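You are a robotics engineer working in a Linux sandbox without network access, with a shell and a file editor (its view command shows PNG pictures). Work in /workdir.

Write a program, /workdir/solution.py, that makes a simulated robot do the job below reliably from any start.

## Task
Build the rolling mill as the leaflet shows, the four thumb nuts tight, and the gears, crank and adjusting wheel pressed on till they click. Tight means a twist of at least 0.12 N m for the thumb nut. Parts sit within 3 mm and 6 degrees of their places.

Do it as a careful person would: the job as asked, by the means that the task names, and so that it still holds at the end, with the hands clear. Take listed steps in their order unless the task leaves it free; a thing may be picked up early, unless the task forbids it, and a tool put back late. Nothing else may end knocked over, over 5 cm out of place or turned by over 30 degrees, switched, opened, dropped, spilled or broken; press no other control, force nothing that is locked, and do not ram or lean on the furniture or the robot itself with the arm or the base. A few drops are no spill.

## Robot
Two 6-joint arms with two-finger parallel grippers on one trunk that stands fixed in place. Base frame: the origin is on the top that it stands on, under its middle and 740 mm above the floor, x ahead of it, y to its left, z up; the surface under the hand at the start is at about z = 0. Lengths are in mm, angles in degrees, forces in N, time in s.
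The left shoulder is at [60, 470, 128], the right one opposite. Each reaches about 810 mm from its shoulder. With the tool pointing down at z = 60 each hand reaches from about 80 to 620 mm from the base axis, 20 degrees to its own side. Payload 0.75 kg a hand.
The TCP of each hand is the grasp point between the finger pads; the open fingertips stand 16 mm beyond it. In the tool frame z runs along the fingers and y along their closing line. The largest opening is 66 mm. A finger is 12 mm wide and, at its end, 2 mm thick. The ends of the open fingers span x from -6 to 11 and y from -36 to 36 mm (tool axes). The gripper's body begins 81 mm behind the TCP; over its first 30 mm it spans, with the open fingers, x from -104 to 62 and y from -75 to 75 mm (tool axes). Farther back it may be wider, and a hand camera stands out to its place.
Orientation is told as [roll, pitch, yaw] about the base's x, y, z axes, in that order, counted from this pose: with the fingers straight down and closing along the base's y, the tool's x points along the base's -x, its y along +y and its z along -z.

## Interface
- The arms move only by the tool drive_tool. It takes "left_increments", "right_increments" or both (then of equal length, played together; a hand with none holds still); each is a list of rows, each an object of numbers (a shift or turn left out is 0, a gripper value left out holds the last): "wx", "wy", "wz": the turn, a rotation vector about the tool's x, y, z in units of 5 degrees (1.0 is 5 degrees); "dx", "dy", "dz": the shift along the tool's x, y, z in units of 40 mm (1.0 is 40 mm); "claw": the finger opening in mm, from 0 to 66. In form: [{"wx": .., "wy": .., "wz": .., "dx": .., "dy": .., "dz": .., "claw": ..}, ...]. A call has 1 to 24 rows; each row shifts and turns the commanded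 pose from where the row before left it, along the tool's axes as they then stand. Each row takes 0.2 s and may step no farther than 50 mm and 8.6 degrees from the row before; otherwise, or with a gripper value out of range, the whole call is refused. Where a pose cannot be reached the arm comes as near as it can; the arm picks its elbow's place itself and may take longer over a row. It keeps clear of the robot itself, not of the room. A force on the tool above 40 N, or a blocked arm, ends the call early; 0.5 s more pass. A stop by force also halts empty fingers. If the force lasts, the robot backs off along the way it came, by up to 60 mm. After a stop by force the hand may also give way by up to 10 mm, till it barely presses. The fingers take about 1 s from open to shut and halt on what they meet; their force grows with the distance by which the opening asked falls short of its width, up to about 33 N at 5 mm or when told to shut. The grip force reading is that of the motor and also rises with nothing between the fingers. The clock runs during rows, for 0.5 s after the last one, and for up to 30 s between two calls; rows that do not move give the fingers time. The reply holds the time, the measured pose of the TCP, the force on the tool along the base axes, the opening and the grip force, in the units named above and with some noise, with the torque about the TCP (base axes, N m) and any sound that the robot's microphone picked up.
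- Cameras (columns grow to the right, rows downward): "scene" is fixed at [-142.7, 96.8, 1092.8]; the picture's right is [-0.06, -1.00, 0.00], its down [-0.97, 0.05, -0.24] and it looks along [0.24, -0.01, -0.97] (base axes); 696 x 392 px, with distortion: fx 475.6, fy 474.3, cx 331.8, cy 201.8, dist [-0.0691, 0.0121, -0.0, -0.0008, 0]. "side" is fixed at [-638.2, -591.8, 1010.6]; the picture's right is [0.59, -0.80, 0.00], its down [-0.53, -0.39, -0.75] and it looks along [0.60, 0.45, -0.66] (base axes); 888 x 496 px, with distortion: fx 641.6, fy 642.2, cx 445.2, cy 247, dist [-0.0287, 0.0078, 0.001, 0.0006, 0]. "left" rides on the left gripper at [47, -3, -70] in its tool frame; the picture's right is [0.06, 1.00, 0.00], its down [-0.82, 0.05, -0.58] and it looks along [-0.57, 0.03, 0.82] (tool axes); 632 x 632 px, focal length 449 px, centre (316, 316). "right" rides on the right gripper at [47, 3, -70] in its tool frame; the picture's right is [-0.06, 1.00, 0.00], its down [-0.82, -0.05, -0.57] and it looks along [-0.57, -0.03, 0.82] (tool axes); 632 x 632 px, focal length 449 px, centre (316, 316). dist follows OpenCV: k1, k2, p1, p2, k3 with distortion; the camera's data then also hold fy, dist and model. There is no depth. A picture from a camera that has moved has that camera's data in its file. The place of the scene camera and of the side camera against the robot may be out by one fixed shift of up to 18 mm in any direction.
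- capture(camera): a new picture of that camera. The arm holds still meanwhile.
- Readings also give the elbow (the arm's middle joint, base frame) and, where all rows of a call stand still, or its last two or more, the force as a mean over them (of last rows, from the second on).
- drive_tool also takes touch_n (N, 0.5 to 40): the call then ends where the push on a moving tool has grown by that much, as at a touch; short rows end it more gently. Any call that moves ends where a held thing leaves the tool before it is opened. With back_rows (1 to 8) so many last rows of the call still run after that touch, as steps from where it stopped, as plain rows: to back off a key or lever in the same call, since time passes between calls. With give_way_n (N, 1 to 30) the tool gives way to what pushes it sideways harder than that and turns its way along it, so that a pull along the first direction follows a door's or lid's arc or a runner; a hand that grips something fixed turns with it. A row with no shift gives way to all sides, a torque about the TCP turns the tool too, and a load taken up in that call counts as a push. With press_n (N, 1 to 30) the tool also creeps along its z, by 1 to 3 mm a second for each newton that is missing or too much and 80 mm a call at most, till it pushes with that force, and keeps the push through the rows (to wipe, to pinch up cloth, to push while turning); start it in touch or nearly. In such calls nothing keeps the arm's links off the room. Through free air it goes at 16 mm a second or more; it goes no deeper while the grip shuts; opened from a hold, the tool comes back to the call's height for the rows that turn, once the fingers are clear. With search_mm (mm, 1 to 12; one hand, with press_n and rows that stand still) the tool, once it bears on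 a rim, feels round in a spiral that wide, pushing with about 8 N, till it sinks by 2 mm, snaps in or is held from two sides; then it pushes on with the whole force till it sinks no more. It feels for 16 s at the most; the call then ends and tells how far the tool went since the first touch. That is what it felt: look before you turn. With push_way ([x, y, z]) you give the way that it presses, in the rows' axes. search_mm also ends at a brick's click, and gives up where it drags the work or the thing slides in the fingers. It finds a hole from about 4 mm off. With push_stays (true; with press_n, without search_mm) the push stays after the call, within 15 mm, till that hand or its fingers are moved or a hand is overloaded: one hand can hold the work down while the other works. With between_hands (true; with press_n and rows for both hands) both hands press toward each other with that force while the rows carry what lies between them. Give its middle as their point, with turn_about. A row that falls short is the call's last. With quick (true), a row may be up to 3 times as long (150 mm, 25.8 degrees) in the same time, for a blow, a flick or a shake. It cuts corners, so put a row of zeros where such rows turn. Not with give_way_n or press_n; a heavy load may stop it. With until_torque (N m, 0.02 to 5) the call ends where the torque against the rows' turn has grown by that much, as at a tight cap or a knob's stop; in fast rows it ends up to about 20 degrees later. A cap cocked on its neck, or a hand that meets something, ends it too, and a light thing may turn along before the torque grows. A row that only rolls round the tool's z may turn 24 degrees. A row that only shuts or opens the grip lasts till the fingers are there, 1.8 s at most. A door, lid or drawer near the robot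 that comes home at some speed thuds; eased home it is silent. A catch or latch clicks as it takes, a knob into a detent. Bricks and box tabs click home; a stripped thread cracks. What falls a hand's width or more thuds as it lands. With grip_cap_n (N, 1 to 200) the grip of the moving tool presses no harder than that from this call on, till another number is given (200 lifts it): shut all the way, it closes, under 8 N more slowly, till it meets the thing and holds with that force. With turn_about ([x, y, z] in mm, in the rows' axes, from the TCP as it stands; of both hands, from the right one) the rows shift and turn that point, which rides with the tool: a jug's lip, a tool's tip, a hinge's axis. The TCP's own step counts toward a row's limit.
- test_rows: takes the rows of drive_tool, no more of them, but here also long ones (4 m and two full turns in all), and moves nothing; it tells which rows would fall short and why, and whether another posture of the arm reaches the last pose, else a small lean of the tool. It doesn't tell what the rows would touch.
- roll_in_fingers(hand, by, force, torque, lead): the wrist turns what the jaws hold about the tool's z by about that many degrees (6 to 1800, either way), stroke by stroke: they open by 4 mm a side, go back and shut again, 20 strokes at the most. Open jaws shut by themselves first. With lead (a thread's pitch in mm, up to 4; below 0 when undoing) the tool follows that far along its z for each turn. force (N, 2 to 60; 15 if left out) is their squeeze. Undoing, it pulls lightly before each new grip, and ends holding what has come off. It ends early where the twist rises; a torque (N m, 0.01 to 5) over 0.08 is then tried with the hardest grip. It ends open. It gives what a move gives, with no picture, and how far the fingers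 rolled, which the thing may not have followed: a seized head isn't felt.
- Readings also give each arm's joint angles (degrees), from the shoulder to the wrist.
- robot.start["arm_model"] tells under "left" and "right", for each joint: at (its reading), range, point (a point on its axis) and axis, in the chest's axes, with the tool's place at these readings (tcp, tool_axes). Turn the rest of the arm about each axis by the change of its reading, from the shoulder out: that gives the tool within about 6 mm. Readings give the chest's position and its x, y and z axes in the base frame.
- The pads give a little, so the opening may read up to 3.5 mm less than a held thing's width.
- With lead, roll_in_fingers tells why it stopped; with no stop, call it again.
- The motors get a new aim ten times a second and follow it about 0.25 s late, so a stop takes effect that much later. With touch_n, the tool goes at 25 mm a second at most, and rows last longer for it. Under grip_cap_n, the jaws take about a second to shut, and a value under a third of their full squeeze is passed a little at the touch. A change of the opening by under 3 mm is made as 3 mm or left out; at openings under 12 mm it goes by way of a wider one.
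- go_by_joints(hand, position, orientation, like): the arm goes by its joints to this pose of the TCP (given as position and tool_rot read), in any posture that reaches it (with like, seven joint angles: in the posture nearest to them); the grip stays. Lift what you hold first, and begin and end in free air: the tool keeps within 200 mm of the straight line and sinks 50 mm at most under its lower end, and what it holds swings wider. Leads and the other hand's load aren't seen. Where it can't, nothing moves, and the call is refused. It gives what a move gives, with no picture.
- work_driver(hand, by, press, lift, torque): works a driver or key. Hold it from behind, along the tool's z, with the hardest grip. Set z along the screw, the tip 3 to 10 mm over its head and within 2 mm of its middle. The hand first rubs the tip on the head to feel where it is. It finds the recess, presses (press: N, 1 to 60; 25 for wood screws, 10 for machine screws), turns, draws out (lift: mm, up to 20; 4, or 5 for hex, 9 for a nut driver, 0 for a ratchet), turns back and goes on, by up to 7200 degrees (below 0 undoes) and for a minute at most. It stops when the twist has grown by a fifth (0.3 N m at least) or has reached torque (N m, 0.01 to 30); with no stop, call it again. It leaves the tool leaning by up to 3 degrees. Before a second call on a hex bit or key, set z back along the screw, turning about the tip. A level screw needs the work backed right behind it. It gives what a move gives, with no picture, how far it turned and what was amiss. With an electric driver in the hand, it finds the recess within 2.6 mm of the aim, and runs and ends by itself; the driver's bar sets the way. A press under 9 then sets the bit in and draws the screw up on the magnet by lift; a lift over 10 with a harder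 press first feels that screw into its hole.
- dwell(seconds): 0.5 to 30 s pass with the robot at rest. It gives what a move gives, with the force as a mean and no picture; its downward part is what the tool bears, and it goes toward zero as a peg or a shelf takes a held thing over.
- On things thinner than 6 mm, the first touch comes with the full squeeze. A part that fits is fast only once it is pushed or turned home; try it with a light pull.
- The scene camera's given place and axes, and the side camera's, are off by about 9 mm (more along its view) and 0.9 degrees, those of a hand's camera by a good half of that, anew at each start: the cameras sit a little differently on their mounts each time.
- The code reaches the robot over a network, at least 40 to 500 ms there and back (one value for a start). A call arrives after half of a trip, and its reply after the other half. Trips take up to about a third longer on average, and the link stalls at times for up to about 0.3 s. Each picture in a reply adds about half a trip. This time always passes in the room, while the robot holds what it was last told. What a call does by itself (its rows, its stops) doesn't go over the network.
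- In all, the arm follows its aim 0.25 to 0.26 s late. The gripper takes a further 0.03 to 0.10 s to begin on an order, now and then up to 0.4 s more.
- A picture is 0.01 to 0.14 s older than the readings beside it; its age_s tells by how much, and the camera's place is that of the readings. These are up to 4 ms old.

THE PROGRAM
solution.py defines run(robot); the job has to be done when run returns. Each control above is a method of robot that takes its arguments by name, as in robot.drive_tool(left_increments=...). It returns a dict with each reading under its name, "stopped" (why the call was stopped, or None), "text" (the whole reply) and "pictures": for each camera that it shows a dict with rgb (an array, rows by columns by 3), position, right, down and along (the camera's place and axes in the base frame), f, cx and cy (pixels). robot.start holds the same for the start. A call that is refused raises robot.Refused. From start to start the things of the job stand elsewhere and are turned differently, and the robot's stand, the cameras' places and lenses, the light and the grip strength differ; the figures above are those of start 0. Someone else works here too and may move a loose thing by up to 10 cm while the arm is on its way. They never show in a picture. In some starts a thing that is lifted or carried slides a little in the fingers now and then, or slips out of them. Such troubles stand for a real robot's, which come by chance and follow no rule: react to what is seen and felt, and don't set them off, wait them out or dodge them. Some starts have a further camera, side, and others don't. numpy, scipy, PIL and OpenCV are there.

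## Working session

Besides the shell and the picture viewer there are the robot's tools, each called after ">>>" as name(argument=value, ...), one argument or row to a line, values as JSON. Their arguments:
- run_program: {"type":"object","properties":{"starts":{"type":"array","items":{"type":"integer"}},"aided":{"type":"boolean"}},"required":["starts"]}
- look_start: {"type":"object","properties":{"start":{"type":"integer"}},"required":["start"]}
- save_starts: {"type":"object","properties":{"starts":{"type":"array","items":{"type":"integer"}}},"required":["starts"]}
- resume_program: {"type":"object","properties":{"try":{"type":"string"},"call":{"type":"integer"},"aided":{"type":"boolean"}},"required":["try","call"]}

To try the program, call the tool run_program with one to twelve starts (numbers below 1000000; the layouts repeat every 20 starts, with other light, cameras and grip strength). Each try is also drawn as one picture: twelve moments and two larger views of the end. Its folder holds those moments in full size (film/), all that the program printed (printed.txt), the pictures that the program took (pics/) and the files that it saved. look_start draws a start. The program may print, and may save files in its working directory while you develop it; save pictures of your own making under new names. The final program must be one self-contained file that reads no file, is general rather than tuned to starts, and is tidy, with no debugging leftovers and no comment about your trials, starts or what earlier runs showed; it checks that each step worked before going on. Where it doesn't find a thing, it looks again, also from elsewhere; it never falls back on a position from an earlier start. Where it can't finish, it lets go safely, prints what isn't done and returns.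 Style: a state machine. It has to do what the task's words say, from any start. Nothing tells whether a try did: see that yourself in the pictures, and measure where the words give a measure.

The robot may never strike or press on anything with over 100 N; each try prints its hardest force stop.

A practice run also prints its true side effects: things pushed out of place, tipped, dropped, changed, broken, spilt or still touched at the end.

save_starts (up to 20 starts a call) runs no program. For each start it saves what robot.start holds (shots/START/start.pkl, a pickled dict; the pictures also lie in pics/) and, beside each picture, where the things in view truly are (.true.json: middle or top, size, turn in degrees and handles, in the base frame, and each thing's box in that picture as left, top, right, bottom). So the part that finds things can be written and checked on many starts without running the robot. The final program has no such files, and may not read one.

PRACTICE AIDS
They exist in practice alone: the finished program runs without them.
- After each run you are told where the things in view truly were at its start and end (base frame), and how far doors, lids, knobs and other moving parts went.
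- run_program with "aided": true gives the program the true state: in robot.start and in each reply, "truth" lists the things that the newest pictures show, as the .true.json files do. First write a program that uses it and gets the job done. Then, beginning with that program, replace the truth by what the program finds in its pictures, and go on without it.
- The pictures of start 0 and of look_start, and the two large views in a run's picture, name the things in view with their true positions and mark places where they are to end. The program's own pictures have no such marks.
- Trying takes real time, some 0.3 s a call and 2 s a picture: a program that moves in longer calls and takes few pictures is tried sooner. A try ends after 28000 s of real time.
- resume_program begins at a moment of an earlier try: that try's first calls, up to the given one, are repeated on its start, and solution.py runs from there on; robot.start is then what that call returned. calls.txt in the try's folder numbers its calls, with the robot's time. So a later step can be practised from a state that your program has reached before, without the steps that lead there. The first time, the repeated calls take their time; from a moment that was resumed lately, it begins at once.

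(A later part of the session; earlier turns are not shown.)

```bash
cd /workdir; cat src/40_view.py src/30_parts.py
```

```text
# ---------------------------------------------------------------- fitting shapes to pictures

DRAWS = 1.3 * np.random.default_rng(0).standard_normal((1500, 6))
CHANCE = 0.42


@dataclasses.dataclass
class Fit:
    """A shape's pose in one picture, and what its edges tell about it.

    `score` is the share of the length `seen` that was met, `merit` the length met beyond chance.
    """
    pose: np.ndarray
    score: float = 0.0
    seen: float = 0.0
    merit: float = 0.0
    information: np.ndarray = None
    pull: np.ndarray = None


class View:
    """One picture, the camera's pose, and the things known to stand in it."""

    def __init__(self, picture, pose):
        self.rgb = picture["rgb"]
        self.pose = pose
        self.focal = picture["f"]
        self.centre = np.array([picture["cx"], picture["cy"]]) - 0.5
        self.blind = np.zeros(self.rgb.shape[:2], np.uint8)
        self.standing = []
        image = cv2.GaussianBlur(np.sqrt(self.rgb.astype(np.float32) + 10), (0, 0), 0.7)
        self.slope = [cv2.Scharr(image, cv2.CV_32F, *way) for way in ((1, 0), (0, 1))]
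        grain = np.percentile(np.sum(self.slope[0][::3, ::3] ** 2 + self.slope[1][::3, ::3] ** 2, axis=2), 40)
        self.slope = [s / (np.sqrt(grain) + 0.7) for s in self.slope]

    def pixels(self, points):
        """Pixels of points given in the camera's axes."""
        return points[..., :2] / np.maximum(points[..., 2:], 5.0) * self.focal + self.centre

    def project(self, points):
        return self.pixels(apply(inverse(self.pose), points))

    def shows(self, pixels, border=3):
        (height, width), x, y = self.blind.shape, pixels[..., 0], pixels[..., 1]
        inside = (x > border) & (x < width - 1 - border) & (y > border) & (y < height - 1 - border)
        return inside & (self.blind[(inside * (y + 0.5)).astype(int), (inside * (x + 0.5)).astype(int)] == 0)

    def eye(self, pose):
        return apply(inverse(pose), self.pose[:3, 3])

    def hidden(self, points):
        """Which of the points lie in or behind the things that stand in the view."""
        hidden = np.zeros(len(points), bool)
        rays = unit(points - self.pose[:3, 3])
        for shape, pose in self.standing:
            middle = apply(pose, shape.middle) - self.pose[:3, 3]
            near = (rays @ middle) ** 2 > middle @ middle - shape.radius ** 2
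            if near.any():
                hidden[near] |= shape.hides(apply(inverse(pose), points[near]), self.eye(pose))
        return hidden

    def visible(self, shape, pose):
        """The edge points of a shape that this picture shows: points, directions, rows of its table."""
        points, along, rows = shape.outline(self.eye(pose))
        free = self.shows(self.project(apply(pose, points))) & ~self.hidden(apply(pose, points + shape.mouths[rows]))
        return points[free], along[free], rows[free]

    def linearise(self, pose, points, along):
        """Pixels of edge points, the edges' normals there, and how a twist of the pose moves them."""
        local = inverse(self.pose) @ pose
        placed = apply(local, points)
        pixels = self.pixels(placed)
        run = self.pixels(placed + 0.1 * along @ local[:3, :3].T) - pixels
        normals = unit(run[:, ::-1] * [1, -1])
        depth = np.maximum(placed[:, 2:], 5.0)
        outward = -dot(normals, pixels - self.centre)[:, None]
        rate = np.hstack([normals * self.focal, outward]) / depth @ local[:3, :3]
        return pixels, normals, np.hstack([rate, np.radians(cross(points, rate))]), size(run) * 10

    def edges(self, pixels, normals, bright, reach):
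        """Along each normal: the offsets at which the picture has an edge of that direction, and its clarity."""
        offsets = np.arange(-np.ceil(reach) - 1, np.ceil(reach) + 1.5, 0.5, dtype=np.float32)
        px, py, nx, ny = np.hstack([pixels, normals]).T.astype(np.float32)[..., None]
        x, y = px + offsets * nx, py + offsets * ny
        gx, gy = (sum(cv2.remap(s, x + k * ny, y - k * nx, cv2.INTER_LINEAR, borderMode=cv2.BORDER_REPLICATE)
                      for k in (-1.2, 0, 1.2)).transpose(2, 0, 1).copy() / 3 for s in self.slope)
        rise = gx * nx + gy * ny
        height = np.sqrt(np.sum(rise ** 2, axis=0)) * (rise.sum(axis=0) * bright[:, None] >= 0)
        skew = np.sqrt(np.sum((gx * ny - gy * nx) ** 2, axis=0))[:, 1:-1]
        before, here, after = height[:, :-2], height[:, 1:-1], height[:, 2:]
        peak = (here >= before) & (here > after) & self.shows(np.dstack([x, y])[:, 1:-1], 1)
        fine = 0.25 * (before - after) / np.minimum(before - 2 * here + after, -1e-6)
        clarity = np.maximum(here - 1.5 * skew, 0) ** 2
        return offsets[1:-1] + np.clip(fine, -0.5, 0.5), np.where(peak, clarity / (clarity + 4.0), 0)

    def match(self, pixels, normals, bright, blur):
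        """The likeliest edge near each point: its offset, and the trust that it earns."""
        offsets, clarity = self.edges(pixels, normals, bright, 2.5 * blur)
        likely = clarity ** 2 * np.exp(-0.5 * (offsets / blur) ** 2)
        total = likely.sum(axis=1)
        return np.sum(likely * offsets, axis=1) / (total + 1e-9), total / (total + 0.15)

    def fit(self, shape, prior, doubt, start=None, blurs=(4, 3, 2, 1.5, 1, 1, 0.8)):
        """Draws a shape onto the picture's edges, held to `prior` with the covariance `doubt`."""
        pose = prior if start is None else start
        stiffness = np.linalg.inv(doubt)
        for step, blur in enumerate(blurs):
            if step % 2 == 0:
                points, along, rows = self.visible(shape, pose)
                if len(rows) < 8:
                    return Fit(pose)
            pixels, normals, rates, stretch = self.linearise(pose, points, along)
            offsets, trust = self.match(pixels, normals, shape.table[rows, 13], blur)
            length = shape.table[rows, 11] * np.minimum(stretch * shape.spacing, 5.0)
            runs = shape.table[rows, 12].astype(int)
            weights = length * trust
            weights = weights / (15.0 + np.bincount(runs, weights)[runs]) / (0.4 * blur) ** 2
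            information = rates.T @ (rates * weights[:, None])
            pull = rates.T @ (weights * offsets)
            twist = np.linalg.solve(information + stiffness, pull - stiffness @ to_twist(inverse(prior) @ pose))
            pose = pose @ from_twist(twist)
        merit = length / np.maximum(shape.table[rows, 11], 0.6) @ (trust - CHANCE)
        return Fit(pose, length @ trust / length.sum(), length.sum(), merit, information, pull - information @ twist)

    def field(self):
        """The crisp edges' directions as doubled angles, blurred so that a rough pose already meets them."""
        gx, gy = self.slope
        xx, yy, xy = np.sum(gx * gx, axis=2), np.sum(gy * gy, axis=2), np.sum(gx * gy, axis=2)
        height = np.sqrt(xx + yy)
        crisp = np.maximum(height - 0.8 * cv2.GaussianBlur(height, (0, 0), 2.5), 0) ** 2 * (self.blind == 0)
        field = np.dstack([xx - yy, 2 * xy]) * (crisp / (crisp + 2) / (xx + yy + 1))[..., None]
        return cv2.GaussianBlur(field.astype(np.float32), (0, 0), 1.6)

    def mute(self):
        """Takes the edges of the things that are known out of the rough scores."""
        for shape, pose in self.standing:
            for pixel in self.project(apply(pose, self.visible(shape, pose)[0])):
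                cv2.circle(self.field, tuple(map(int, pixel + 0.5)), 4, (0, 0), -1)

    def scan(self, shape, pose, edges, twists, most=120):
        """Rough scores of a shape's edges at many small twists off a pose."""
        if len(edges[0]) < 20:
            return np.zeros(len(twists))
        points, along, rows = (values[::len(values) // most + 1] for values in edges)
        _, normals, _, stretch = self.linearise(pose, points, along)
        local = inverse(self.pose) @ pose
        moves = [0 * points + axis for axis in (X, Y, Z)] + [np.radians(cross(axis, points)) for axis in (X, Y, Z)]
        terms = np.array([apply(local, points)] + [move @ local[:3, :3].T for move in moves], np.float32)
        x, y, z = np.column_stack([np.ones(len(twists)), twists]).astype(np.float32) @ terms.transpose(2, 0, 1).copy()
        scale, (cx, cy) = np.float32(self.focal) / np.maximum(z, 5), self.centre.astype(np.float32)
        field = cv2.remap(self.field, x * scale + cx, y * scale + cy, cv2.INTER_LINEAR)
        nx, ny = normals.T
        weights = shape.table[rows, 11] * np.minimum(stretch * shape.spacing, 5.0)
        wanted = np.column_stack([nx * nx - ny * ny, 2 * nx * ny]) * (weights / weights.sum())[:, None]
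        return field.reshape(len(twists), -1) @ wanted.ravel().astype(np.float32)

    def locate(self, shape, prior, doubt):
        """The best fit of a shape that is expected at `prior`, begun from several likely poses."""
        points, along, rows = self.visible(shape, prior)
        if len(rows) < 20:
            return Fit(prior)
        rates = self.linearise(prior, points, along)[2]
        root = np.linalg.cholesky(doubt)
        twists, starts = DRAWS @ root.T, []
        scores = self.scan(shape, prior, (points, along, rows), twists) - 0.001 * np.sum(DRAWS ** 2, axis=1)
        for twist in twists[np.argsort(-scores)[:40]]:
            if len(starts) < 8 and all(np.std(rates @ (twist - other)) > 1.8 for other in starts):
                starts.append(twist)
        fits = [self.fit(shape, prior, doubt)]
        fits += [self.fit(shape, prior, doubt, prior @ from_twist(twist), (2.5, 2, 1.5, 1, 1, 0.8)) for twist in starts]
        strain = [np.sum(np.linalg.solve(root, to_twist(inverse(prior) @ fit.pose)) ** 2) for fit in fits]
        return fits[np.argmax([fit.score - 0.002 * cost for fit, cost in zip(fits, strain)])]

    def marked(self, shape, pose):
        """Whether the picture has a shape's holes and ticks, or its edges if it has none of those."""
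        points, along, rows = self.visible(shape, pose)
        bright = shape.table[rows, 13]
        telling = (bright != 0) | ~shape.table[:, 13].any()
        if telling.sum() < 10:
            return False
        pixels, normals, _, _ = self.linearise(pose, points[telling], along[telling])
        return self.match(pixels, normals, bright[telling], 1.5)[1].mean() > 0.2

    def bears_out(self, kind, fit):
        """Whether a fit is good enough, and of the right colour and markings, to be a part of this kind."""
        if kind in (PLAIN, GROOVED) and self.marked(GROOVES, fit.pose) != (kind is GROOVED):
            return False
        return (fit.score > kind.least and self.marked(kind.shape, fit.pose)
                and self.coloured(kind.colour, apply(fit.pose, kind.shape.core)))

    def tones(self):
        red, green, blue = np.moveaxis(cv2.blur(self.rgb.astype(np.float32), (3, 3)) + 2, 2, 0)
        brightness = np.maximum(red, green)
        return np.dstack([np.log(red / green), np.log(green / blue), brightness / np.median(brightness[self.blind == 0])])

    def coloured(self, colour, points):
        """Whether a set of points, or each of several sets, shows a colour on average."""
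        pixels = self.project(points)
        shown = self.shows(pixels)[..., None]
        at = np.where(shown, pixels + 0.5, 0).astype(int)
        tone = np.sum(self.tones[at[..., 1], at[..., 0]] * shown, axis=-2) / (shown.sum(axis=-2) + 1e-9)
        red, yellow, brightness = np.moveaxis(tone, -1, 0)
        values = np.stack([np.degrees(np.arctan2(yellow, red)), np.hypot(red, yellow), brightness], axis=-1)
        low, high = np.transpose(COLOURS[colour])
        return (shown.mean(axis=(-2, -1)) > 0.6) & np.all((values >= low) & (values < high), axis=-1)

    def search(self, kind, low, high, level, headings, most):
        """The likeliest poses of a kind of part that rests at `level` between the corners `low` and `high`."""
        side = 44
        grid = np.array([(x, y, 0) for x in range(1 - side // 2, side // 2, 2) for y in range(1 - side // 2, side // 2, 2)])
        found = []
        for x, y in itertools.product(*(np.arange(a + side / 2, b + side / 2, side) for a, b in zip(low, high))):
            if not self.shows(self.project(grid + [x, y, level])).any():
                continue
            for angle in headings:
                pose = shift(x, y, level + kind.rest) @ turn(Z, angle)
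                steps = grid[self.coloured(kind.colour, grid[:, None] + apply(pose, kind.shape.core))]
                if len(steps):
                    twists = np.hstack([steps @ pose[:3, :3], 0 * steps])
                    scores = self.scan(kind.shape, pose, self.visible(kind.shape, pose), twists)
                    found.append((scores.max(), shift(*steps[scores.argmax()]) @ pose))
        poses = []
        for score, pose in sorted(found, key=lambda entry: -entry[0]):
            if score > 0.05 and all(gap > 8 or angle > 20 for gap, angle in (apart(pose, other) for other in poses)):
                poses.append(pose)
                if len(poses) == most:
                    break
        return poses


# ---------------------------------------------------------------- the mill's parts
# Upright parts have their origin under their middle, rollers in the middle of the barrel.
# The frame's x runs along the rollers to the drive side; its nameplate faces -y.

POSTS = list(itertools.product((-40, 40), (-22, 22)))
POST_TOP = 145.2
LOWER_AXIS, UPPER_AXIS = 69.5, 102.55
YOKE_TOP = 136.0
NUT_SEAT = 137.0
TRAY_FLOOR = 6.0
HUB_WIDTH, GEAR_FACE = 21.1, 8.0


def frame_shape(posts):
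    shape = Shape(2.0)
    shape.box((-61.8, -54.8, 0), (61.8, 54.8, 10), rounding=1.3)
    shape.box((-51.3, -33.1, 6), (51.3, 33.1, 50), rounding=3.4, foot=0)
    shape.loop([(x, -33.2, z) for x, z in ((-35.2, 17.8), (35.2, 17.8), (35.2, 43.3), (-35.2, 43.3))])
    for x, y in itertools.product((-48, 48), (-44, 44)):
        shape.loop([(x + 6.26 * np.sin(a), y + 6.26 * np.cos(a), 17) for a in np.arange(6) * np.pi / 3])
        shape.rod(2, (x, y, 10), 7, 5.6, rims=(0, 0), weight=0)
    for x, y in posts:
        shape.rod(2, (x, y, 50), 82, 4, rims=(0, 0))
        shape.rod(2, (x, y, 132), POST_TOP - 132.7, 4, rims=(0, 0), weight=0.5)
        shape.ring(2, (x, y, POST_TOP), 3, weight=1.5)
    return shape


def block_shape(height, notch_below, notch_above):
    shape = Shape()
    half, end, notch = 8.9, 29.85, 7.4
    shape.solid((-9, -notch - 1, notch * notch_below), (9, notch + 1, height - notch * notch_above))
    for side in (-1, 1):
        shape.solid((-9, min(side * notch, side * 30), 0), (9, max(side * notch, side * 30), height))
        shape.bore((0, side * 22, height - 1), 4.4, 1, 1.5)
        shape.bore((0, side * 22, 1), 4.4, -1, 1.5)
        for y in (-end, end):
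            shape.line((side * half, y, 0), (side * half, y, height))
    for z, notched, arc, weight in ((0, notch_below, (0, 180), 0.6), (height, notch_above, (180, 360), 1.0)):
        for first, last in ((-end, -notch), (notch, end)) if notched else ((-end, end),):
            shape.loop([(-half, first, z), (half, first, z), (half, last, z), (-half, last, z)], weight=weight)
        for x in (-half, half) if notched else ():
            shape.ring(0, (x, 0, z), notch, arc)
    return shape


def roller_shape(tip):
    shape = Shape()
    shape.rod(0, (-29.5, 0, 0), 59, 15.9)
    shape.rod(0, (-52, 0, 0), 22.5, 7, rims=(1, 0))
    shape.rod(0, (29.5, 0, 0), 21.5, 7, rims=(0, 1))
    shape.rod(0, (51, 0, 0), tip - 51, 5, rims=(0, 1))
    return shape


def groove_shape():
    shape = Shape()
    for x in (1.1, 7.1, 13.5, 16, 21.2, 24.5):
        shape.ring(0, (x, 0, 0), 15.9, (15, 165))
    return shape


def yoke_shape():
    shape = Shape()
    quarter = [(48.9, 29.9), (31.1, 29.9), (31.1, 14.9)]
    half = quarter + [(-x, y) for x, y in reversed(quarter)]
    corners = half + [(-x, -y) for x, y in half]
    shape.loop([(x, y, 0) for x, y in corners], weight=0.6)
    shape.loop([(x, y, 11.7) for x, y in corners])
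    for x, y in corners:
        shape.line((x, y, 0), (x, y, 11.7))
    for x, y in POSTS:
        shape.bore((x, y, 10.8), 4.4, 1, 1.5)
        shape.bore((x, y, 1), 4.4, -1, 1.5)
    shape.solid((-32, -15, 0), (32, 15, 11.7))
    shape.solid((-49, -30, 0), (-31, 30, 11.7))
    shape.solid((31, -30, 0), (49, 30, 11.7))
    shape.rod(2, (0, 0, 11.7), 8.3, 10.3, rims=(0.5, 1))
    shape.rod(2, (0, 0, 20), 11.3, 4, rims=(0, 0))
    shape.ring(2, (0, 0, 32), 3.3)
    return shape


def nut_shape():
    shape = Shape(1.0)
    shape.rod(2, (0, 0, 0), 12.8, 10.45, rims=(0.5, 0))
    shape.ring(2, (0, 0, 14), 9.45)
    shape.bore((0, 0, 12.7), 4.3, 1, 2)
    return shape


def add_hub(shape, foot, chamfer, bright):
    shape.rod(2, (0, 0, foot), 13.5 - foot, HUB_WIDTH / 2, rims=(0.5, 0.7))
    shape.ring(2, (0, 0, 14), 10, weight=0.7)
    shape.ring(2, (0, 0, 14), 5.2 + chamfer, weight=0.7)
    shape.ring(2, (0, 0, 14 - chamfer), 5.2, outward=Z, bright=bright, weight=1.2)
    shape.ring(2, (0, 0, 0.2), 5.5, outward=-Z, bright=-bright, weight=1.2)


def gear_shape():
    shape = Shape(1.0)
    shape.rod(2, (0, 0, 0), GEAR_FACE, 16.6, rims=(0, 0), weight=0)
    shape.ring(2, (0, 0, GEAR_FACE), 15.6, weight=0.6)
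    shape.ring(2, (0, 0, 0), 15.6, outward=-Z, weight=0.8)
    add_hub(shape, GEAR_FACE, 0.5, -1)
    return shape


def crank_shape():
    shape = Shape(1.2)
    add_hub(shape, 0, 1.2, 0)
    shape.box((7, -6.9, 0), (54.7, 6.9, 6.6), rounding=1.0)
    shape.rod(2, (46.8, 0, 9), 40, 7.8, rims=(0, 0))
    shape.ring(2, (46.8, 0, 53.7), 5.5, weight=0.5)
    return shape


def wheel_shape():
    shape = Shape(1.2)
    shape.rod(2, (0, 0, 0), 13, 10, rims=(0, 0), weight=0)
    shape.rod(2, (0, 0, 13), 10, 21.85, rims=(0.7, 1))
    shape.ring(2, (0, 0, 25.3), 20, weight=0.4)
    shape.ring(2, (0, 0, 0), 10, outward=-Z)
    shape.bore((0, 0, 0.3), 4.7, -1, 1.2)
    for angle in range(0, 360, 18):
        tick = apply(turn(Z, angle), np.array([(14, -0.45, 25.5), (18.3, -0.45, 25.5), (18.3, 0.45, 25.5), (14, 0.45, 25.5)]))
        shape.line(*tick[:2], outward=Z, bright=1)
        shape.line(*tick[2:], outward=Z, bright=1)
    return shape


def tray_shape(left, right, near, far):
    shape, rim = Shape(3.0), 6
    for x in (left, right - rim):
        shape.box((x, near, 0), (x + rim, far, 13), foot=0.3)
    for y in (near, far - rim):
        shape.box((left, y, 0), (right, y + rim, 13), foot=0.3)
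    return shape


@dataclasses.dataclass(eq=False)
class Kind:
    """A sort of part: its looks, the turn after which they repeat, its weight, how high its origin rests, the
    score that a fit of it needs, and the tilt beyond which it is the same as at a smaller one."""
    name: str
    shape: Shape
    colour: str
    period: float
    weight: float = 0.0
    rest: float = 0.0
    least: float = 0.55
    steepest: float = 181


GROOVES = groove_shape()
PLINTH = Kind("frame", frame_shape([]), "green", 360)
FRAME = Kind("frame", frame_shape(POSTS), "green", 360)
BEARING = Kind("bottom bearing", block_shape(20, False, True), "copper", 180, 1.4)
SPACER = Kind("spacer bearing", block_shape(33, True, True), "brass", 180, 2.2, steepest=110)
PRESSURE = Kind("pressure block", block_shape(21, True, False), "grey", 180, 1.4)
PLAIN = Kind("plain roller", roller_shape(81.5), "grey", 360, 4.2, rest=16, least=0.45, steepest=35)
GROOVED = Kind("grooved roller", roller_shape(64.7), "grey", 360, 4.0, rest=16, least=0.45, steepest=35)
YOKE = Kind("yoke", yoke_shape(), "green", 180, 3.0)
NUT = Kind("thumb nut", nut_shape(), "brass", 0, 0.3, steepest=110)
GEAR = Kind("gear", gear_shape(), "grey", 0, 0.5)
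CRANK = Kind("crank", crank_shape(), "red", 360, 0.6)
WHEEL = Kind("adjusting wheel", wheel_shape(), "black", 18, 0.4, least=0.5)

COLOURS = {
    # bounds on the hue, the saturation, and the brightness against the picture's median
    "green": ((95, 180), (0.09, 9), (0, 9)),
    "red": ((-35, 35), (0.12, 9), (0, 9)),
    "copper": ((20, 62), (0.12, 9), (0, 9)),
    "brass": ((54, 100), (0.15, 9), (0, 9)),
    "grey": ((-181, 181), (0, 0.2), (0.3, 9)),
    "black": ((-181, 181), (0, 0.3), (0, 1.2)),
}
```

```bash
cd /workdir; cat dev/hooks.py; cat dev/x_drop2.py dev/x_cfg.py dev/x_run.py; sed -n '/LET FALL pressure/,/RESULT/p' runs/033_start78/log.txt | cut -c1-260 | head -90
```

```text
# ======== dev hooks
import time, pickle, traceback, os
cv2.setNumThreads(1); np.set_printoptions(precision=2,suppress=True,linewidth=200)
LOG=open('log.txt','w'); T0=time.time(); DBG=dict(n=0,view=None,truth=None,calls=0,items=[],shots=[])
def log(*a):
    print('[%4d %4.0f]'%(DBG['calls'],time.time()-T0),*a,file=LOG,flush=True)
class Spy:
    def __init__(s,r): s._r=r; s.start=r.start; s.Refused=r.Refused; DBG['truth']=r.start.get('truth')
    def __getattr__(s,n):
        f=getattr(s._r,n)
        def g(**k):
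            DBG['calls']+=1
            r=f(**k)
            if r.get('truth'): DBG['truth']=r['truth']
            extra=[l for l in r['text'].splitlines() if not l.startswith(('t:','left_','right_','chest','left joints','right joints','truth'))]
            if extra and n!='capture': log('  <%s>'%n,' | '.join(extra)[:400])
            DBG['last']=r
            return r
        return g
def flush_view():
    v=DBG['view']
    if v is None: return
    im=cv2.resize((255*(v.rgb/255.)**.7).astype(np.uint8),None,fx=1.5,fy=1.5,interpolation=cv2.INTER_CUBIC)
    for c in cv2.findContours(v.blind,cv2.RETR_LIST,cv2.CHAIN_APPROX_SIMPLE)[0]: cv2.polylines(im,[(c*1.5).astype(np.int32)],True,(0,80,255),1)
    for px,t in DBG['items']:
        for u,k in zip(px,t):
            q=(u+.5)*1.5-.5; cv2.circle(im,(int(q[0]*8),int(q[1]*8)),5,(0,255,0) if k>.5 else (255,0,255),-1,cv2.LINE_8,3)
    cv2.imwrite('v%04d.jpg'%v.call,im[::-1,::-1,::-1],[1,88]); DBG['items']=[]; DBG['view']=None
def mark(v,shape,pose):
    P,A,rows=v.visible(shape,pose)
    if len(P):
        px,n,_,_=v.linearise(pose,P,A); DBG['items'].append((px,v.match(px,n,shape.table[rows,13],.8)[1]))
def wrap(cls,name):
    def deco(fn):
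        old=getattr(cls,name); setattr(cls,name,lambda *a,**k: fn(old,*a,**k)); return fn
    return deco
@wrap(Hand,'view')
def _(old,self,*a):
    flush_view(); v=old(self,*a); v.call=DBG['calls']; DBG['view']=v; return v
@wrap(View,'locate')
def _(old,self,shape,prior,doubt):
    f=old(self,shape,prior,doubt); DBG.setdefault('fits',[]).append((f,prior)); return f
@wrap(Bench,'sight')
def _(old,self,view,hand,thing,*a,**k):
    DBG['fits']=[]; r=old(self,view,hand,thing,*a,**k); fs=DBG['fits']; (f,prior),more=fs[0],''
    if len(fs)>1:
        more='alt %.2f'%fs[1][0].score
        if fs[1][0].seen>100 and fs[1][0].score>max(f.score+2.6/np.sqrt(fs[1][0].seen),thing.kind.least-.1): more='STRAYED (narrow %.2f)'%f.score; f=fs[1][0]
    if r is not None: mark(view,thing.kind.shape,f.pose); log('   sight',hand.side[0],thing.kind.name,r,'%.2f %4.0f'%(f.score,f.seen),to_twist(inverse(prior)@f.pose),more)
    return r
@wrap(Bench,'place')
def _(old,self,hand,t,fit,*a,**k):
    mark(DBG['view'],t.kind.shape,fit.pose); old(self,hand,t,fit,*a,**k)
    log('   admit',t.kind.name,'%.2f %4.0f'%(fit.score,fit.seen),t.pose[:3,3],'%.1f'%heading(t.pose))
@wrap(Hand,'roll')
def _(old,self,*a,**k):
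    r=old(self,*a,**k); m=DBG['m']
    log('   roll claw 0 -> %.0f'%self.rolled,'T %.2f'%self.twist,'w',self.width,'F',self.felt,'tips',tips(m),'nut %.1f'%m.off_seat()[2],'t',DBG['last']['t']); return r
def tips(m): return apply(inverse(m.bench.frame.pose@m.seat)@m.hand.tool.pose,np.array([PAD,0,FINGERTIP])).round(1)
@wrap(Hand,'bear')
def _(old,self,f,*a):
    old(self,f,*a); m=DBG['m']; log('   bear %.0f'%np.linalg.norm(f),'F',self.felt,m.off_seat() if m.seat is not None else '')
@wrap(Hand,'creep')
def _(old,self,goals,*a,**k):
    r=old(self,goals,*a,**k)
    if goals:
        w=np.eye(4) if self.held is None else self.held.local
        log('   creep',self.side[0],len(goals),'off',to_twist(inverse(goals[-1]@w)@self.tool.pose@w).round(1))
    return r
@wrap(Bench,'travel')
def _(old,self,hand,goal,*a,**k):
    r=old(self,hand,goal,*a,**k); log('   travel',hand.side[0],goal[:3,3],'off',to_twist(inverse(goal)@hand.tool.pose),'q',hand.joints.read.round(0)); return r
def dev_run(robot,main):
    try: main(Spy(robot))
    except Exception:
        log(traceback.format_exc()); print(traceback.format_exc()[-900:])
    finally: flush_view(); print('real %.0f s, %d calls'%(time.time()-T0,DBG['calls']))
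@wrap(Hand,'drive')
def _(old,self,*a,**k):
    try: return old(self,*a,**k)
    finally:
        r=DBG['last']; ARM.append((DBG['calls'],self.side,DBG.get('state'),self.held.kind.name if self.held else None,self.wanted+self.lead+self.slack-self.sag(self.wanted),self.joints.read,np.sign(self.slack),self.wanted,r.get(self.side+'_wrist_force'),r.get(self.side+'_wrist_torque'),self.lead))
        if DBG.get('feeding'): log('     feed lag',to_twist(inverse(self.pose_at(self.wanted)@self.held.local)@self.tool.pose@self.held.local).round(1) if self.held else '','dq',(self.wanted-self.joints.read).round(1),'F',r.get(self.side+'_wrist_force'))
ARM=[]
@wrap(Hand,'feed')
def _(old,self,goal,*a,**k):
    DBG['feeding']=1
    try: r=old(self,goal,*a,**k)
    finally: DBG['feeding']=0
    return r
@wrap(Hand,'grip')
def _(old,self,w):
    old(self,w); m=DBG['m']; log('   grip',w,'->',self.width,DBG['last'].get(self.side+'_gripper_force'),tips(m) if DBG.get('state') in('lift','regrip') else '')
import io, sys, types, base64, zlib
def _shared():
    d={n:v for n,v in globals().items() if isinstance(v,(Kind,type))}
    return d
def save_state(m,name):
    ids={id(v):n for n,v in _shared().items() if isinstance(v,Kind)}
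    objs=[]; index={}
    class P(pickle.Pickler):
        def persistent_id(s,o):
            if id(o) in ids: return ('g',ids[id(o)])
            if isinstance(o,Shape): return ('tray',[k for k in TRAY_RIMS if TRAY_RIMS[k] is o][0].name)
            if isinstance(o,Grip): return ('grip',o.pose,o.width,o.righting)
            if isinstance(o,Spy): return ('robot',)
            if isinstance(o,(Assembly,Bench,Belief,Node,Hand,Step)):
                if id(o) not in index: index[id(o)]=len(objs); objs.append(o)
                return ('o',index[id(o)],type(o).__name__)
    blobs=[]; index[id(m)]=0; objs.append(m)
    while len(blobs)<len(objs):
        f=io.BytesIO(); P(f).dump({k:v for k,v in vars(objs[len(blobs)]).items() if k not in('fixtures',)}); blobs.append(f.getvalue())
    open('s%04d_%s.bin'%(DBG['calls'],name),'wb').write(zlib.compress(pickle.dumps((name,blobs))))
def load_state(robot,data):
    name,blobs=pickle.loads(zlib.decompress(base64.b64decode(data))); fresh=Assembly(robot); objs={0:fresh}
    class U(pickle.Unpickler):
        def persistent_load(s,p):
            if p[0]=='g': return globals()[p[1]]
            if p[0]=='tray': return [s for k,s in TRAY_RIMS.items() if k.name==p[1]][0]
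            if p[0]=='grip': return Grip(*p[1:])
            if p[0]=='robot': return robot
            if p[1] not in objs: c=globals()[p[2]]; objs[p[1]]=c.__new__(c)
            return objs[p[1]]
    like={Assembly:dict(vars(fresh),surveyed=True),Bench:dict(vars(fresh.bench)),Hand:dict(vars(fresh.bench.hands['left']),adrift=False,mounted=True),Thing:dict(vars(Thing(Belief(),NUT)))}
    for i,b in enumerate(blobs):
        d=U(io.BytesIO(b)).load(); vars(objs[i]).update({**like.get(type(objs[i]),{}),**d})
    if isinstance(fresh.grip,np.ndarray): fresh.grip=Grip(fresh.grip,HOLDS[fresh.part.kind].width if fresh.part else 0)
    new=leaflet(); rest=[s for s in fresh.steps if s.manner=='rest']; n=len(fresh.steps)-len(rest)
    fresh.steps=[handover(s.side) for s in rest]+new[len(new)-n:]
    return fresh,getattr(fresh,name)
STATES='survey search choose reach grasp set_upright carry align insert wriggle shift_grip press screw stroke lift regrip tighten release check finish recover put_down give_up'.split()
def _state(name):
    old=getattr(Assembly,name)
    def f(m):
        DBG['state']=name; extra=''
        if name in('choose','carry','align','insert','screw','press','recover','search','reach'): save_state(m,name)
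        if m.part is not None and m.part.parent is m.hand.tool: extra='inhand %s'%to_twist(m.part.local@m.grip.pose)
        if m.part is not None and m.seat is not None and name in('insert','screw','press','release','choose'): extra+=' off seat %s'%m.off_seat()
        if name not in('stroke','lift','regrip'): log('==',name,m.step.kind.name if m.steps else '',extra)
        try: return old(m)
        except Exception as e:
            log('SETBACK',name,m.step.kind.name if m.steps else '',repr(e))
            if DBG.get('halt') and DBG['halt'](m): print('halted',name,e); return None
            raise
    f.__name__=name; setattr(Assembly,name,f)
for _n in STATES: _state(_n)
def machine(robot,prepare=None):
    if 'STATE' in globals(): m,st=load_state(robot,STATE); DBG['calls']=STATE_CALL
    else: m=Assembly(robot); st=m.survey
    DBG['m']=m
    if prepare: st=prepare(m) or st
    try: m.run(st)
    finally: pickle.dump(ARM,open('arm.pkl','wb'))
def _centre(kind,pose):
    return apply(pose,{YOKE:16*Z,PLAIN:14.7*X,GROOVED:6.3*X,NUT:7*Z,GEAR:7*Z,BEARING:10*Z,PRESSURE:10.5*Z,SPACER:16.5*Z}.get(kind,0*Z))
def versus(kind,pose):
    c=_centre(kind,pose); ts=[t for t in DBG['truth'] or [] if t['name']==kind.name]
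    s='at %s tilt %.0f head %.0f'%(c.round(0),tilt_of(pose),heading(pose))
    if ts:
        t=min(ts,key=lambda t:np.linalg.norm(c-t['centre'])); s+=' TRUE off %s tilt %s'%((c-t['centre']).round(0),t.get('tilt'))
    return s
_agree=agree
def agree(views,kind,pose):
    fs=_agree(views,kind,pose)
    if fs: DBG['agreed'].append(fs)
    return fs
@wrap(Bench,'examine')
def _(old,self,first,hand,kind,guess):
    log('  examine',kind.name,versus(kind,guess)); DBG['agreed']=[]; n=len(self.things); old(self,first,hand,kind,guess)
    ranked=sorted(DBG['agreed'],key=lambda fs:-sum(f.merit for f in fs))
    for p in distinct(kind,[fs[-1].pose for fs in ranked],3,3):
        fs=[fs for fs in ranked if fs[-1].pose is p][0]
        log('   hyp m%.0f'%sum(f.merit for f in fs),' '.join('%.2f/%.0f'%(f.score,f.seen) for f in fs),versus(kind,p))
    if ranked and DBG['view'] is not None: mark(DBG['view'],kind.shape,ranked[0][-1].pose)
    log('  EXAMINED',kind.name,'admitted' if len(self.things)>n else 'refused')
@wrap(Bench,'forget')
def _(old,self,t):
    if t in self.things: log('  forget',t.kind.name,t.pose[:3,3])
    old(self,t)
@wrap(Bench,'find_trays')
def _(old,self,v):
    n=len(self.trays); old(self,v)
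    if len(self.trays)>n: log('   tray found')
@wrap(Assembly,'best_pick')
def _(old,m,hand):
    r=old(m,hand)
    if r and r[0].fallen:
        p,g=r; T=p.pose@g.pose
        log('  PICK',p.kind.name,'righting' if g.righting else 'normal','w',g.width,'lean %.0f cam %.2f'%(180-tilt_of(T),T[2,0]),'risk %.0f'%m.risk(hand,p,g),'awk %.0f'%m.awkwardness(hand,[T],g.width+14,p),'rest tilt %.0f'%tilt_of(best_rest(p.kind,g.pose)[1]) if g.righting else '')
    return r
exec_drop=None
def let_fall(m,rng):
    """dev only: carry as usual, but open the fingers on the way"""
    bench,hand=m.bench,m.hand
    m.seat=m.best_seat(hand,inverse(m.part.local))[1]
    goal=bench.roomiest(hand,[m.before_seat(m.step.reach+s) for s in (28,22,16,11,6)])
    path=bench.route(hand,goal); k=int(min(rng.integers(3,8),len(path)-3)); rows=[]
    for posture in path[:k+3]: rows+=hand.rows_to(posture)
    rows[min(k,len(rows)-2)]['claw']=min(hand.width+12,66); hand.send(rows); log('LET FALL',m.part.kind.name,'row',k,'at',m.part.pose[:3,3])
class Reached(BaseException): pass
def prep(m):
    rng=np.random.default_rng(SEED+int(m.robot.start['pictures']['scene']['rgb'].sum()))
    m.survey(); m.search(); steps=leaflet(); steps[9]=handover('right')
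    def carry(m): raise Reached
    Assembly.carry=carry
    for i in sorted(list(rng.choice(LEFT,NL,replace=False))+list(rng.choice(RIGHT,NR,replace=False)),key=lambda i:steps[i].side):
        m.steps=[steps[i]]; m.setbacks=0; m.tried=[]; t0=time.time()
        if time.time()-T0>LIMIT: break
        try:
            m.choose(); m.reach(); home=m.origin
            with contextlib.suppress(Setback): m.grasp(); let_fall(m,rng)
            m.setbacks=1; m.hand.width=66 if m.hand.width>m.grip.width+2.5 else 0
            DBG['halt']=lambda m: time.time()-t0>PER
            try: m.run(m.recover); log('RESULT failed',steps[i].kind.name,'%.0fs'%(time.time()-t0)); print('failed',steps[i].kind.name); break
            except Reached:
                log('RESULT held',m.part.kind.name,'fallen',m.part.fallen,'picks',len(m.tried),'setbacks',m.setbacks,'%.0fs'%(time.time()-t0),versus(m.part.kind,m.part.pose))
                if m.part.fallen: m.origin=shift(*home[:3,3])@turn(Z,heading(home)); m.part.fallen=False
                if m.part.kind.period<180 or m.part.kind.period==180:
                    m.origin=min([m.origin@s for s in alike(m.part.kind)],key=lambda o:m.awkwardness(m.hand,[o@inverse(m.part.local)],m.hand.width))
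                m.put_down()
        except (Setback,m.robot.Refused) as e:
            log('skip',e); h=m.hand; h.rest(); h.grip(66); h.held=None; h.glide(raised(h.tool.pose,40))
        if any(map(m.bench.missing,STOCK)): log('still missing',[k.name for k in STOCK if m.bench.missing(k)]); break
    m.steps=[]; DBG['halt']=None; return m.finish
def run(robot): dev_run(robot,lambda r: machine(r,prep))
SEED=0; LEFT=[0,0,3,6,6]; RIGHT=[9,9,9,13,13,15,16,2]; NL=2; NR=1; LIMIT=1300; PER=900
def run(robot): dev_run(robot,machine)
[  46  215] LET FALL pressure block row 5 at [170.35  83.04 181.69]
[  46  215] == recover pressure block inhand [ 2.39  0.03 -0.26 -0.26  0.44 -0.  ]
[  46  215]   forget pressure block [170.35  83.04 181.69]
[  47  216] == search pressure block inhand [ 2.39  0.03 -0.26 -0.26  0.44 -0.  ]
[  49  218]    travel l [172.8   74.47 197.36] off [-0.75  0.1   3.27 -0.05  0.72 -0.41] q [ 75.  27.  62.  -4. 116.  -1.]
[  50  220]    sight l frame True 0.73 1810 [-0.44 -1.18  0.34 -0.15 -0.01 -0.05] 
[  50  221]    sight l plain roller True 0.57  210 [ 0.44  0.73  0.27  0.02 -0.08  0.  ] alt 0.57
[  50  221]    sight l yoke True 0.79  667 [-1.15  1.51 -0.35  0.08  0.04  0.05] alt 0.80
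[  50  246]   examine pressure block at [158. 109.  13.] tilt 11 head 138 TRUE off [-0. -3.  2.] tilt 0
[  51  251]    travel l [195.62 131.14 110.86] off [-1.66  1.05 -1.48 -0.83  0.    0.08] q [ 64.   5. 108.   5.  68. -91.]
[  52  253]    sight l frame True 0.65 1054 [ 0.86  0.33 -0.41  0.07 -0.52 -0.16] 
[  53  270]    travel l [146.29 151.42 110.86] off [-1.08  1.8  -0.56 -0.19 -0.15  0.3 ] q [ 75.  -6. 120.  -4.  58.  -3.]
[  54  271]    sight l frame True 0.61 2246 [ 1.    0.65 -0.2  -0.   -0.25 -0.01] 
[  54  272]    sight l grooved roller True 0.63  249 [-0.53  0.67 -0.83 -0.01 -0.06  0.07] alt 0.64
[  54  272]    sight l plain roller True 0.52  248 [-0.1   0.23 -0.28  0.    0.04 -0.02] alt 0.52
[  54  272]    sight l yoke True 0.79  486 [0.05 0.23 0.65 0.06 0.03 0.02] alt 0.79
[  55  292]    travel l [113.93 109.02 110.86] off [-0.94  1.48  1.55 -0.76 -0.37  0.33] q [ 86.   5. 108. -13.  69.  87.]
[  56  294]    sight l frame True 0.66 1236 [ 0.89  0.04  0.02 -0.15 -0.05  0.03] 
[  56  294]    sight l spacer bearing True 0.79  164 [ 0.23  0.31 -0.62  0.04  0.02  0.  ] alt 0.79
[  56  295]    sight l pressure block True 0.75  135 [ 0.67  0.29 -0.22  0.02  0.06  0.  ] alt 0.75
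[  56  326]    hyp m1028 0.83/570 0.77/794 0.79/687 0.82/839 at [157. 108.  10.] tilt 0 head 138 TRUE off [-1. -4. -1.] tilt 0
[  56  326]    hyp m698 0.77/559 0.68/800 0.59/713 0.65/842 at [157. 108.  10.] tilt 179 head -42 TRUE off [-1. -4. -1.] tilt 0
[  56  326]    hyp m-36 0.46/571 0.45/805 0.37/646 0.40/813 at [155. 109.  13.] tilt 89 head 121 TRUE off [-3. -3.  2.] tilt 0
[  56  326]   EXAMINED pressure block admitted
[  56  326] == choose pressure block inhand [ 2.28  0.02 -0.42 -0.21  0.44  0.03] off seat [ -72.43 -111.42  -22.2     7.54    2.74   25.68]
[  56  328]   PICK pressure block righting w 18 lean 36 cam 0.59 risk 0 awk 414 rest tilt 2
[  56  328] == reach pressure block 
[  57  341]    travel l [155.85 105.79  89.7 ] off [33.02 14.36  1.14 -1.34  3.14  3.65] q [ 62.   3. 120.  44.  56.  75.]
[  58  344]    sight l pressure block True 0.78  821 [-0.44  1.94  0.51 -0.82  0.89 -0.28] alt 0.78
[  60  349] SETBACK reach pressure block Setback("something is in the left hand's way")
[  60  349] == recover pressure block 
[  61  351]    grip 35.7 -> 34.0 0.0 
[  62  353] == search pressure block 
[  62  353] == choose pressure block 
[  62  354]   PICK pressure block righting w 18 lean 13 cam -0.22 risk 0 awk 372 rest tilt 2
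[  62  354] == reach pressure block 
[  64  361]    travel l [146.4   97.1   94.73] off [-19.69   0.75   5.63  -1.71  -2.68  -2.63] q [ 81.  14. 100. -15.  78. 132.]
[  65  364]    sight l pressure block True 0.86  668 [-0.07  4.72  0.78 -0.23  0.15 -0.27] alt 0.86
[  66  367]   <drive_tool> stops so far: 1, the hardest at 65 N | stopped in row 5 (left hand): the force on the tool passed its limit at 65 N (the readings are from after the stop); the commanded pose is now the measured one
[  66  367] SETBACK reach pressure block Setback('the left arm was stopped: stopped in row 5 (left hand): the force on the tool passed its limit at 65 N (the readings are from after the stop); the commanded pose is now the measured one')
[  66  367] == recover pressure block 
[  67  369]   <drive_tool> stops so far: 1, the hardest at 65 N
[  67  369]    grip 36.7 -> 35.6 0.0 
[  68  371]   <drive_tool> stops so far: 1, the hardest at 65 N
[  68  371] == search pressure block 
[  68  371] == choose pressure block 
[  68  371]   PICK pressure block righting w 60 lean 13 cam 0.22 risk 0 awk 289 rest tilt 2
[  68  371] == reach pressure block 
[  69  374]   <go_by_joints> stops so far: 1, the hardest at 65 N
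[  70  383]   <drive_tool> stops so far: 1, the hardest at 65 N
[  71  390]   <drive_tool> stops so far: 1, the hardest at 65 N
[  71  390]    travel l [147.84 105.68  93.95] off [ 1.46  0.93 -2.41 -0.41  0.37 -0.52] q [  81.    3.  114.  -14.   55. -138.]
[  72  392]    sight l pressure block True 0.76  857 [26.65  8.14  0.41 -0.03 -0.48  2.42] STRAYED (narrow 0.13)
[  73  394]   <drive_tool> stops so far: 1, the hardest at 65 N
[  74  396]   <drive_tool> stops so far: 1, the hardest at 65 N
[  74  396]    creep l 1 off [ 0.6  0.1  0.9  0.1  0.1 -0.2]
[  75  397]    sight l pressure block True 0.82 1082 [-0.02  1.37 -0.36  0.67 -0.36  0.3 ] alt 0.82
[  76  399]   <drive_tool> stops so far: 1, the hardest at 65 N
[  77  400]   <drive_tool> stops so far: 1, the hardest at 65 N
[  78  403]   <drive_tool> stops so far: 1, the hardest at 65 N
[  79  407]   <drive_tool> stops so far: 1, the hardest at 65 N
[  79  407]    creep l 4 off [ 1.8  0.2 -2.8 -0.   0.5  0. ]
[  79  407] == grasp pressure block 
[  80  411]   <drive_tool> stops so far: 1, the hardest at 65 N
[  80  411]    grip 0 -> 59.7 33.5 
[  81  413]   <drive_tool> stops so far: 1, the hardest at 65 N
[  82  415]    sight l pressure block True 0.76  894 [ 2.55  0.12 -1.97 -0.01 -0.39 -0.23] alt 0.76
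[  82  415] == set_upright pressure block inhand [-2.64  0.09  1.32 -0.04 -0.39  0.23]
[  82  416] == put_down pressure block inhand [-2.64  0.09  1.32 -0.04 -0.39  0.23]
[  83  431]   <drive_tool> stops so far: 1, the hardest at 65 N
[  84  438]   <drive_tool> stops so far: 1, the hardest at 65 N
[  84  438]    travel l [333.99 439.9   61.58] off [-0.99 -1.26 -0.46  0.13 -0.19  0.09] q [  6.   3. 121.  -2.  71.   3.]
[  85  440]   <drive_tool> stops so far: 1, the hardest at 65 N
[  86  442]   <drive_tool> stops so far: 1, the hardest at 65 N
[  86  442]    creep l 2 off [ 0.8  0.8 -0.1  0.1 -0.   0.1]
[  87  444]   <drive_tool> stops so far: 1, the hardest at 65 N
[  87  444]      feed lag [ 0.8  0.2  0.7  0.  -0.2  0.2] dq [ 0.1  0.1  0.1  0.   0.  -0.1] F [1.4, 0.9, 0.2]
[  88  445]   <drive_tool> stops so far: 1, the hardest at 65 N
[  88  445]      feed lag [ 0.6  0.6  1.4  0.  -0.1  0.2] dq [ 0.1  0.2  0.1  0.  -0.2 -0.1] F [1.2, -0.4, 0.3]
[  89  448]   <drive_tool> stops so far: 1, the hardest at 65 N
[  89  448]      feed lag [ 0.2  0.5  1.5 -0.  -0.2  0.2] dq [ 0.1  0.3 -0.  -0.  -0.1 -0. ] F [1.0, 0.2, 0.4]
[  90  451]   <drive_tool> stops so far: 1, the hardest at 65 N
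[  90  451]      feed lag [ 0.5  0.5  1.3  0.  -0.2  0.2] dq [ 0.1  0.2  0.   0.  -0.  -0.1] F [0.4, -0.2, 5.1]
[  91  453]   <drive_tool> stops so far: 1, the hardest at 65 N
[  91  453]      feed lag [ 0.6  0.5  3.7 -0.1 -0.2 -0.2] dq [ 0.1  0.6  0.2  0.  -0.5  0.2] F [0.1, 1.2, 10.7]
[  92  456]   <drive_tool> stops so far: 1, the hardest at 65 N
[  92  456]      feed lag [ 0.6  0.6  5.8 -0.1 -0.3 -0.3] dq [ 0.1  0.9  0.2  0.1 -0.8  0.3] F [-0.4, 1.7, 15.3]
[  93  459]   <drive_tool> stops so far: 1, the hardest at 65 N
[  93  459]    bear 0 F [ 2.  -0.4  4.8] 
[  94  461]   <drive_tool> stops so far: 1, the hardest at 65 N
```

```bash
cd /workdir; ls runs/033_start78 | head -60; sed -n 55,72p runs/033_start78/calls.txt | cut -c1-300; cat dev/offline.py; cat dev/raw.py
```

```text
arm.pkl
calls.txt
film
film.png
log.txt
pics
printed.txt
s0033_choose.bin
s0033_reach.bin
s0033_search.bin
s0046_recover.bin
s0047_search.bin
s0056_choose.bin
s0056_reach.bin
s0060_recover.bin
s0062_choose.bin
s0062_reach.bin
s0062_search.bin
s0066_recover.bin
s0068_choose.bin
s0068_reach.bin
s0068_search.bin
s0095_search.bin
s0103_choose.bin
s0103_reach.bin
s0127_choose.bin
s0127_reach.bin
s0140_recover.bin
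s0141_search.bin
s0150_choose.bin
s0150_reach.bin
s0174_search.bin
s0182_choose.bin
s0182_reach.bin
s0205_choose.bin
s0206_reach.bin
s0219_recover.bin
s0220_search.bin
s0229_choose.bin
s0229_reach.bin
solution.py
v0005.jpg
v0007.jpg
v0009.jpg
v0011.jpg
v0013.jpg
v0015.jpg
v0018.jpg
v0020.jpg
v0022.jpg
v0024.jpg
v0026.jpg
v0029.jpg
v0031.jpg
v0033.jpg
v0035.jpg
v0038.jpg
v0045.jpg
v0050.jpg
v0052.jpg
55 171.2 s drive_tool
56 171.6 s capture
57 188.2 s drive_tool
58 188.6 s capture
59 191.2 s drive_tool
60 192.7 s drive_tool
61 194.2 s drive_tool
62 195.8 s drive_tool
63 197.5 s go_by_joints
64 201.0 s drive_tool
65 201.4 s capture
66 203.8 s drive_tool
67 205.3 s drive_tool
68 206.8 s drive_tool
69 208.7 s go_by_joints
70 214.6 s drive_tool
71 218.7 s drive_tool
72 219.2 s capture
"""offline: load a saved state of a run.  from offline import *"""
import glob,pickle,base64,json,os
os.chdir('/tmp')
exec(''.join(open(f).read()+'\n\n' for f in sorted(glob.glob('/workdir/src/*.py'))))
exec(open('/workdir/dev/hooks.py').read())
class R: start=pickle.load(open('/workdir/shots/0/start.pkl','rb')); Refused=Exception
def state(f): return load_state(R,base64.b64encode(open(f,'rb').read()))[0]
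def pic(f):
    d=json.load(open(f[:-4]+'.json')); d['rgb']=cv2.imread(f)[...,::-1].copy(); return d
def captures(run):
    """call number -> picture file, for the captures of a (resumed) run"""
    calls=[int(l.split()[0]) for l in open(run+'/calls.txt') if 'capture' in l]
    pics=sorted(glob.glob(run+'/pics/*.png'),key=lambda f:int(os.path.basename(f).split('_')[0]))
    return dict(zip(calls[::-1],pics[::-1]))
def reading(h,p,like=None):
    pose=shift(*p['position']); pose[:3,:3]=Rotation.from_matrix(np.column_stack([p[w] for w in('right','down','along')])).as_matrix()
    return h.joints.nearest(pose@inverse(turn(Z,h.joints.sign*LENS_SKEW)@LENS),h.joints.read if like is None else like)
def merged(bench):
    s=Shape(1.7); 
    for t in bench.things:
        if t is bench.frame or (t.built_in and t.kind not in(NUT,GEAR)):
            T=inverse(bench.frame.pose)@t.pose; a=t.kind.shape.table.copy()
            a[:,:3]=apply(T,a[:,:3]); a[:,3:6]=a[:,3:6]@T[:3,:3].T; a[:,6:9]=a[:,6:9]@T[:3,:3].T; a[:,12]+=0 if not s.runs else s.runs[-1][:,12].max()+1
            s.runs.append(a)
    return s
"""raw.py out cols scale run call... : raw pictures of these calls, turned upright and brightened"""
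import sys,cv2,numpy as np,glob,os
out,cols,sc,run=sys.argv[1],int(sys.argv[2]),float(sys.argv[3]),sys.argv[4]
calls=[int(l.split()[0]) for l in open(run+'/calls.txt') if 'capture' in l]
pics=sorted(glob.glob(run+'/pics/*.png'),key=lambda f:int(os.path.basename(f).split('_')[0]))
m=dict(zip(calls[::-1],pics[::-1])); ims=[]
for c in sys.argv[5:]:
    c,*crop=map(int,c.split(','))
    im=cv2.imread(m[c])[::-1,::-1]
    if crop: im=im[crop[1]:crop[1]+crop[2],crop[0]:crop[0]+crop[2]]
    n=int(632*sc); im=cv2.resize((255*(im/255.)**.7).astype(np.uint8),(n,n),interpolation=cv2.INTER_CUBIC)
    cv2.putText(im,str(c),(3,14),0,0.5,(0,255,255),1); ims.append(im)
while len(ims)%cols: ims.append(ims[0]*0)
cv2.imwrite(out,np.vstack([np.hstack(ims[i:i+cols]) for i in range(0,len(ims),cols)]))
```

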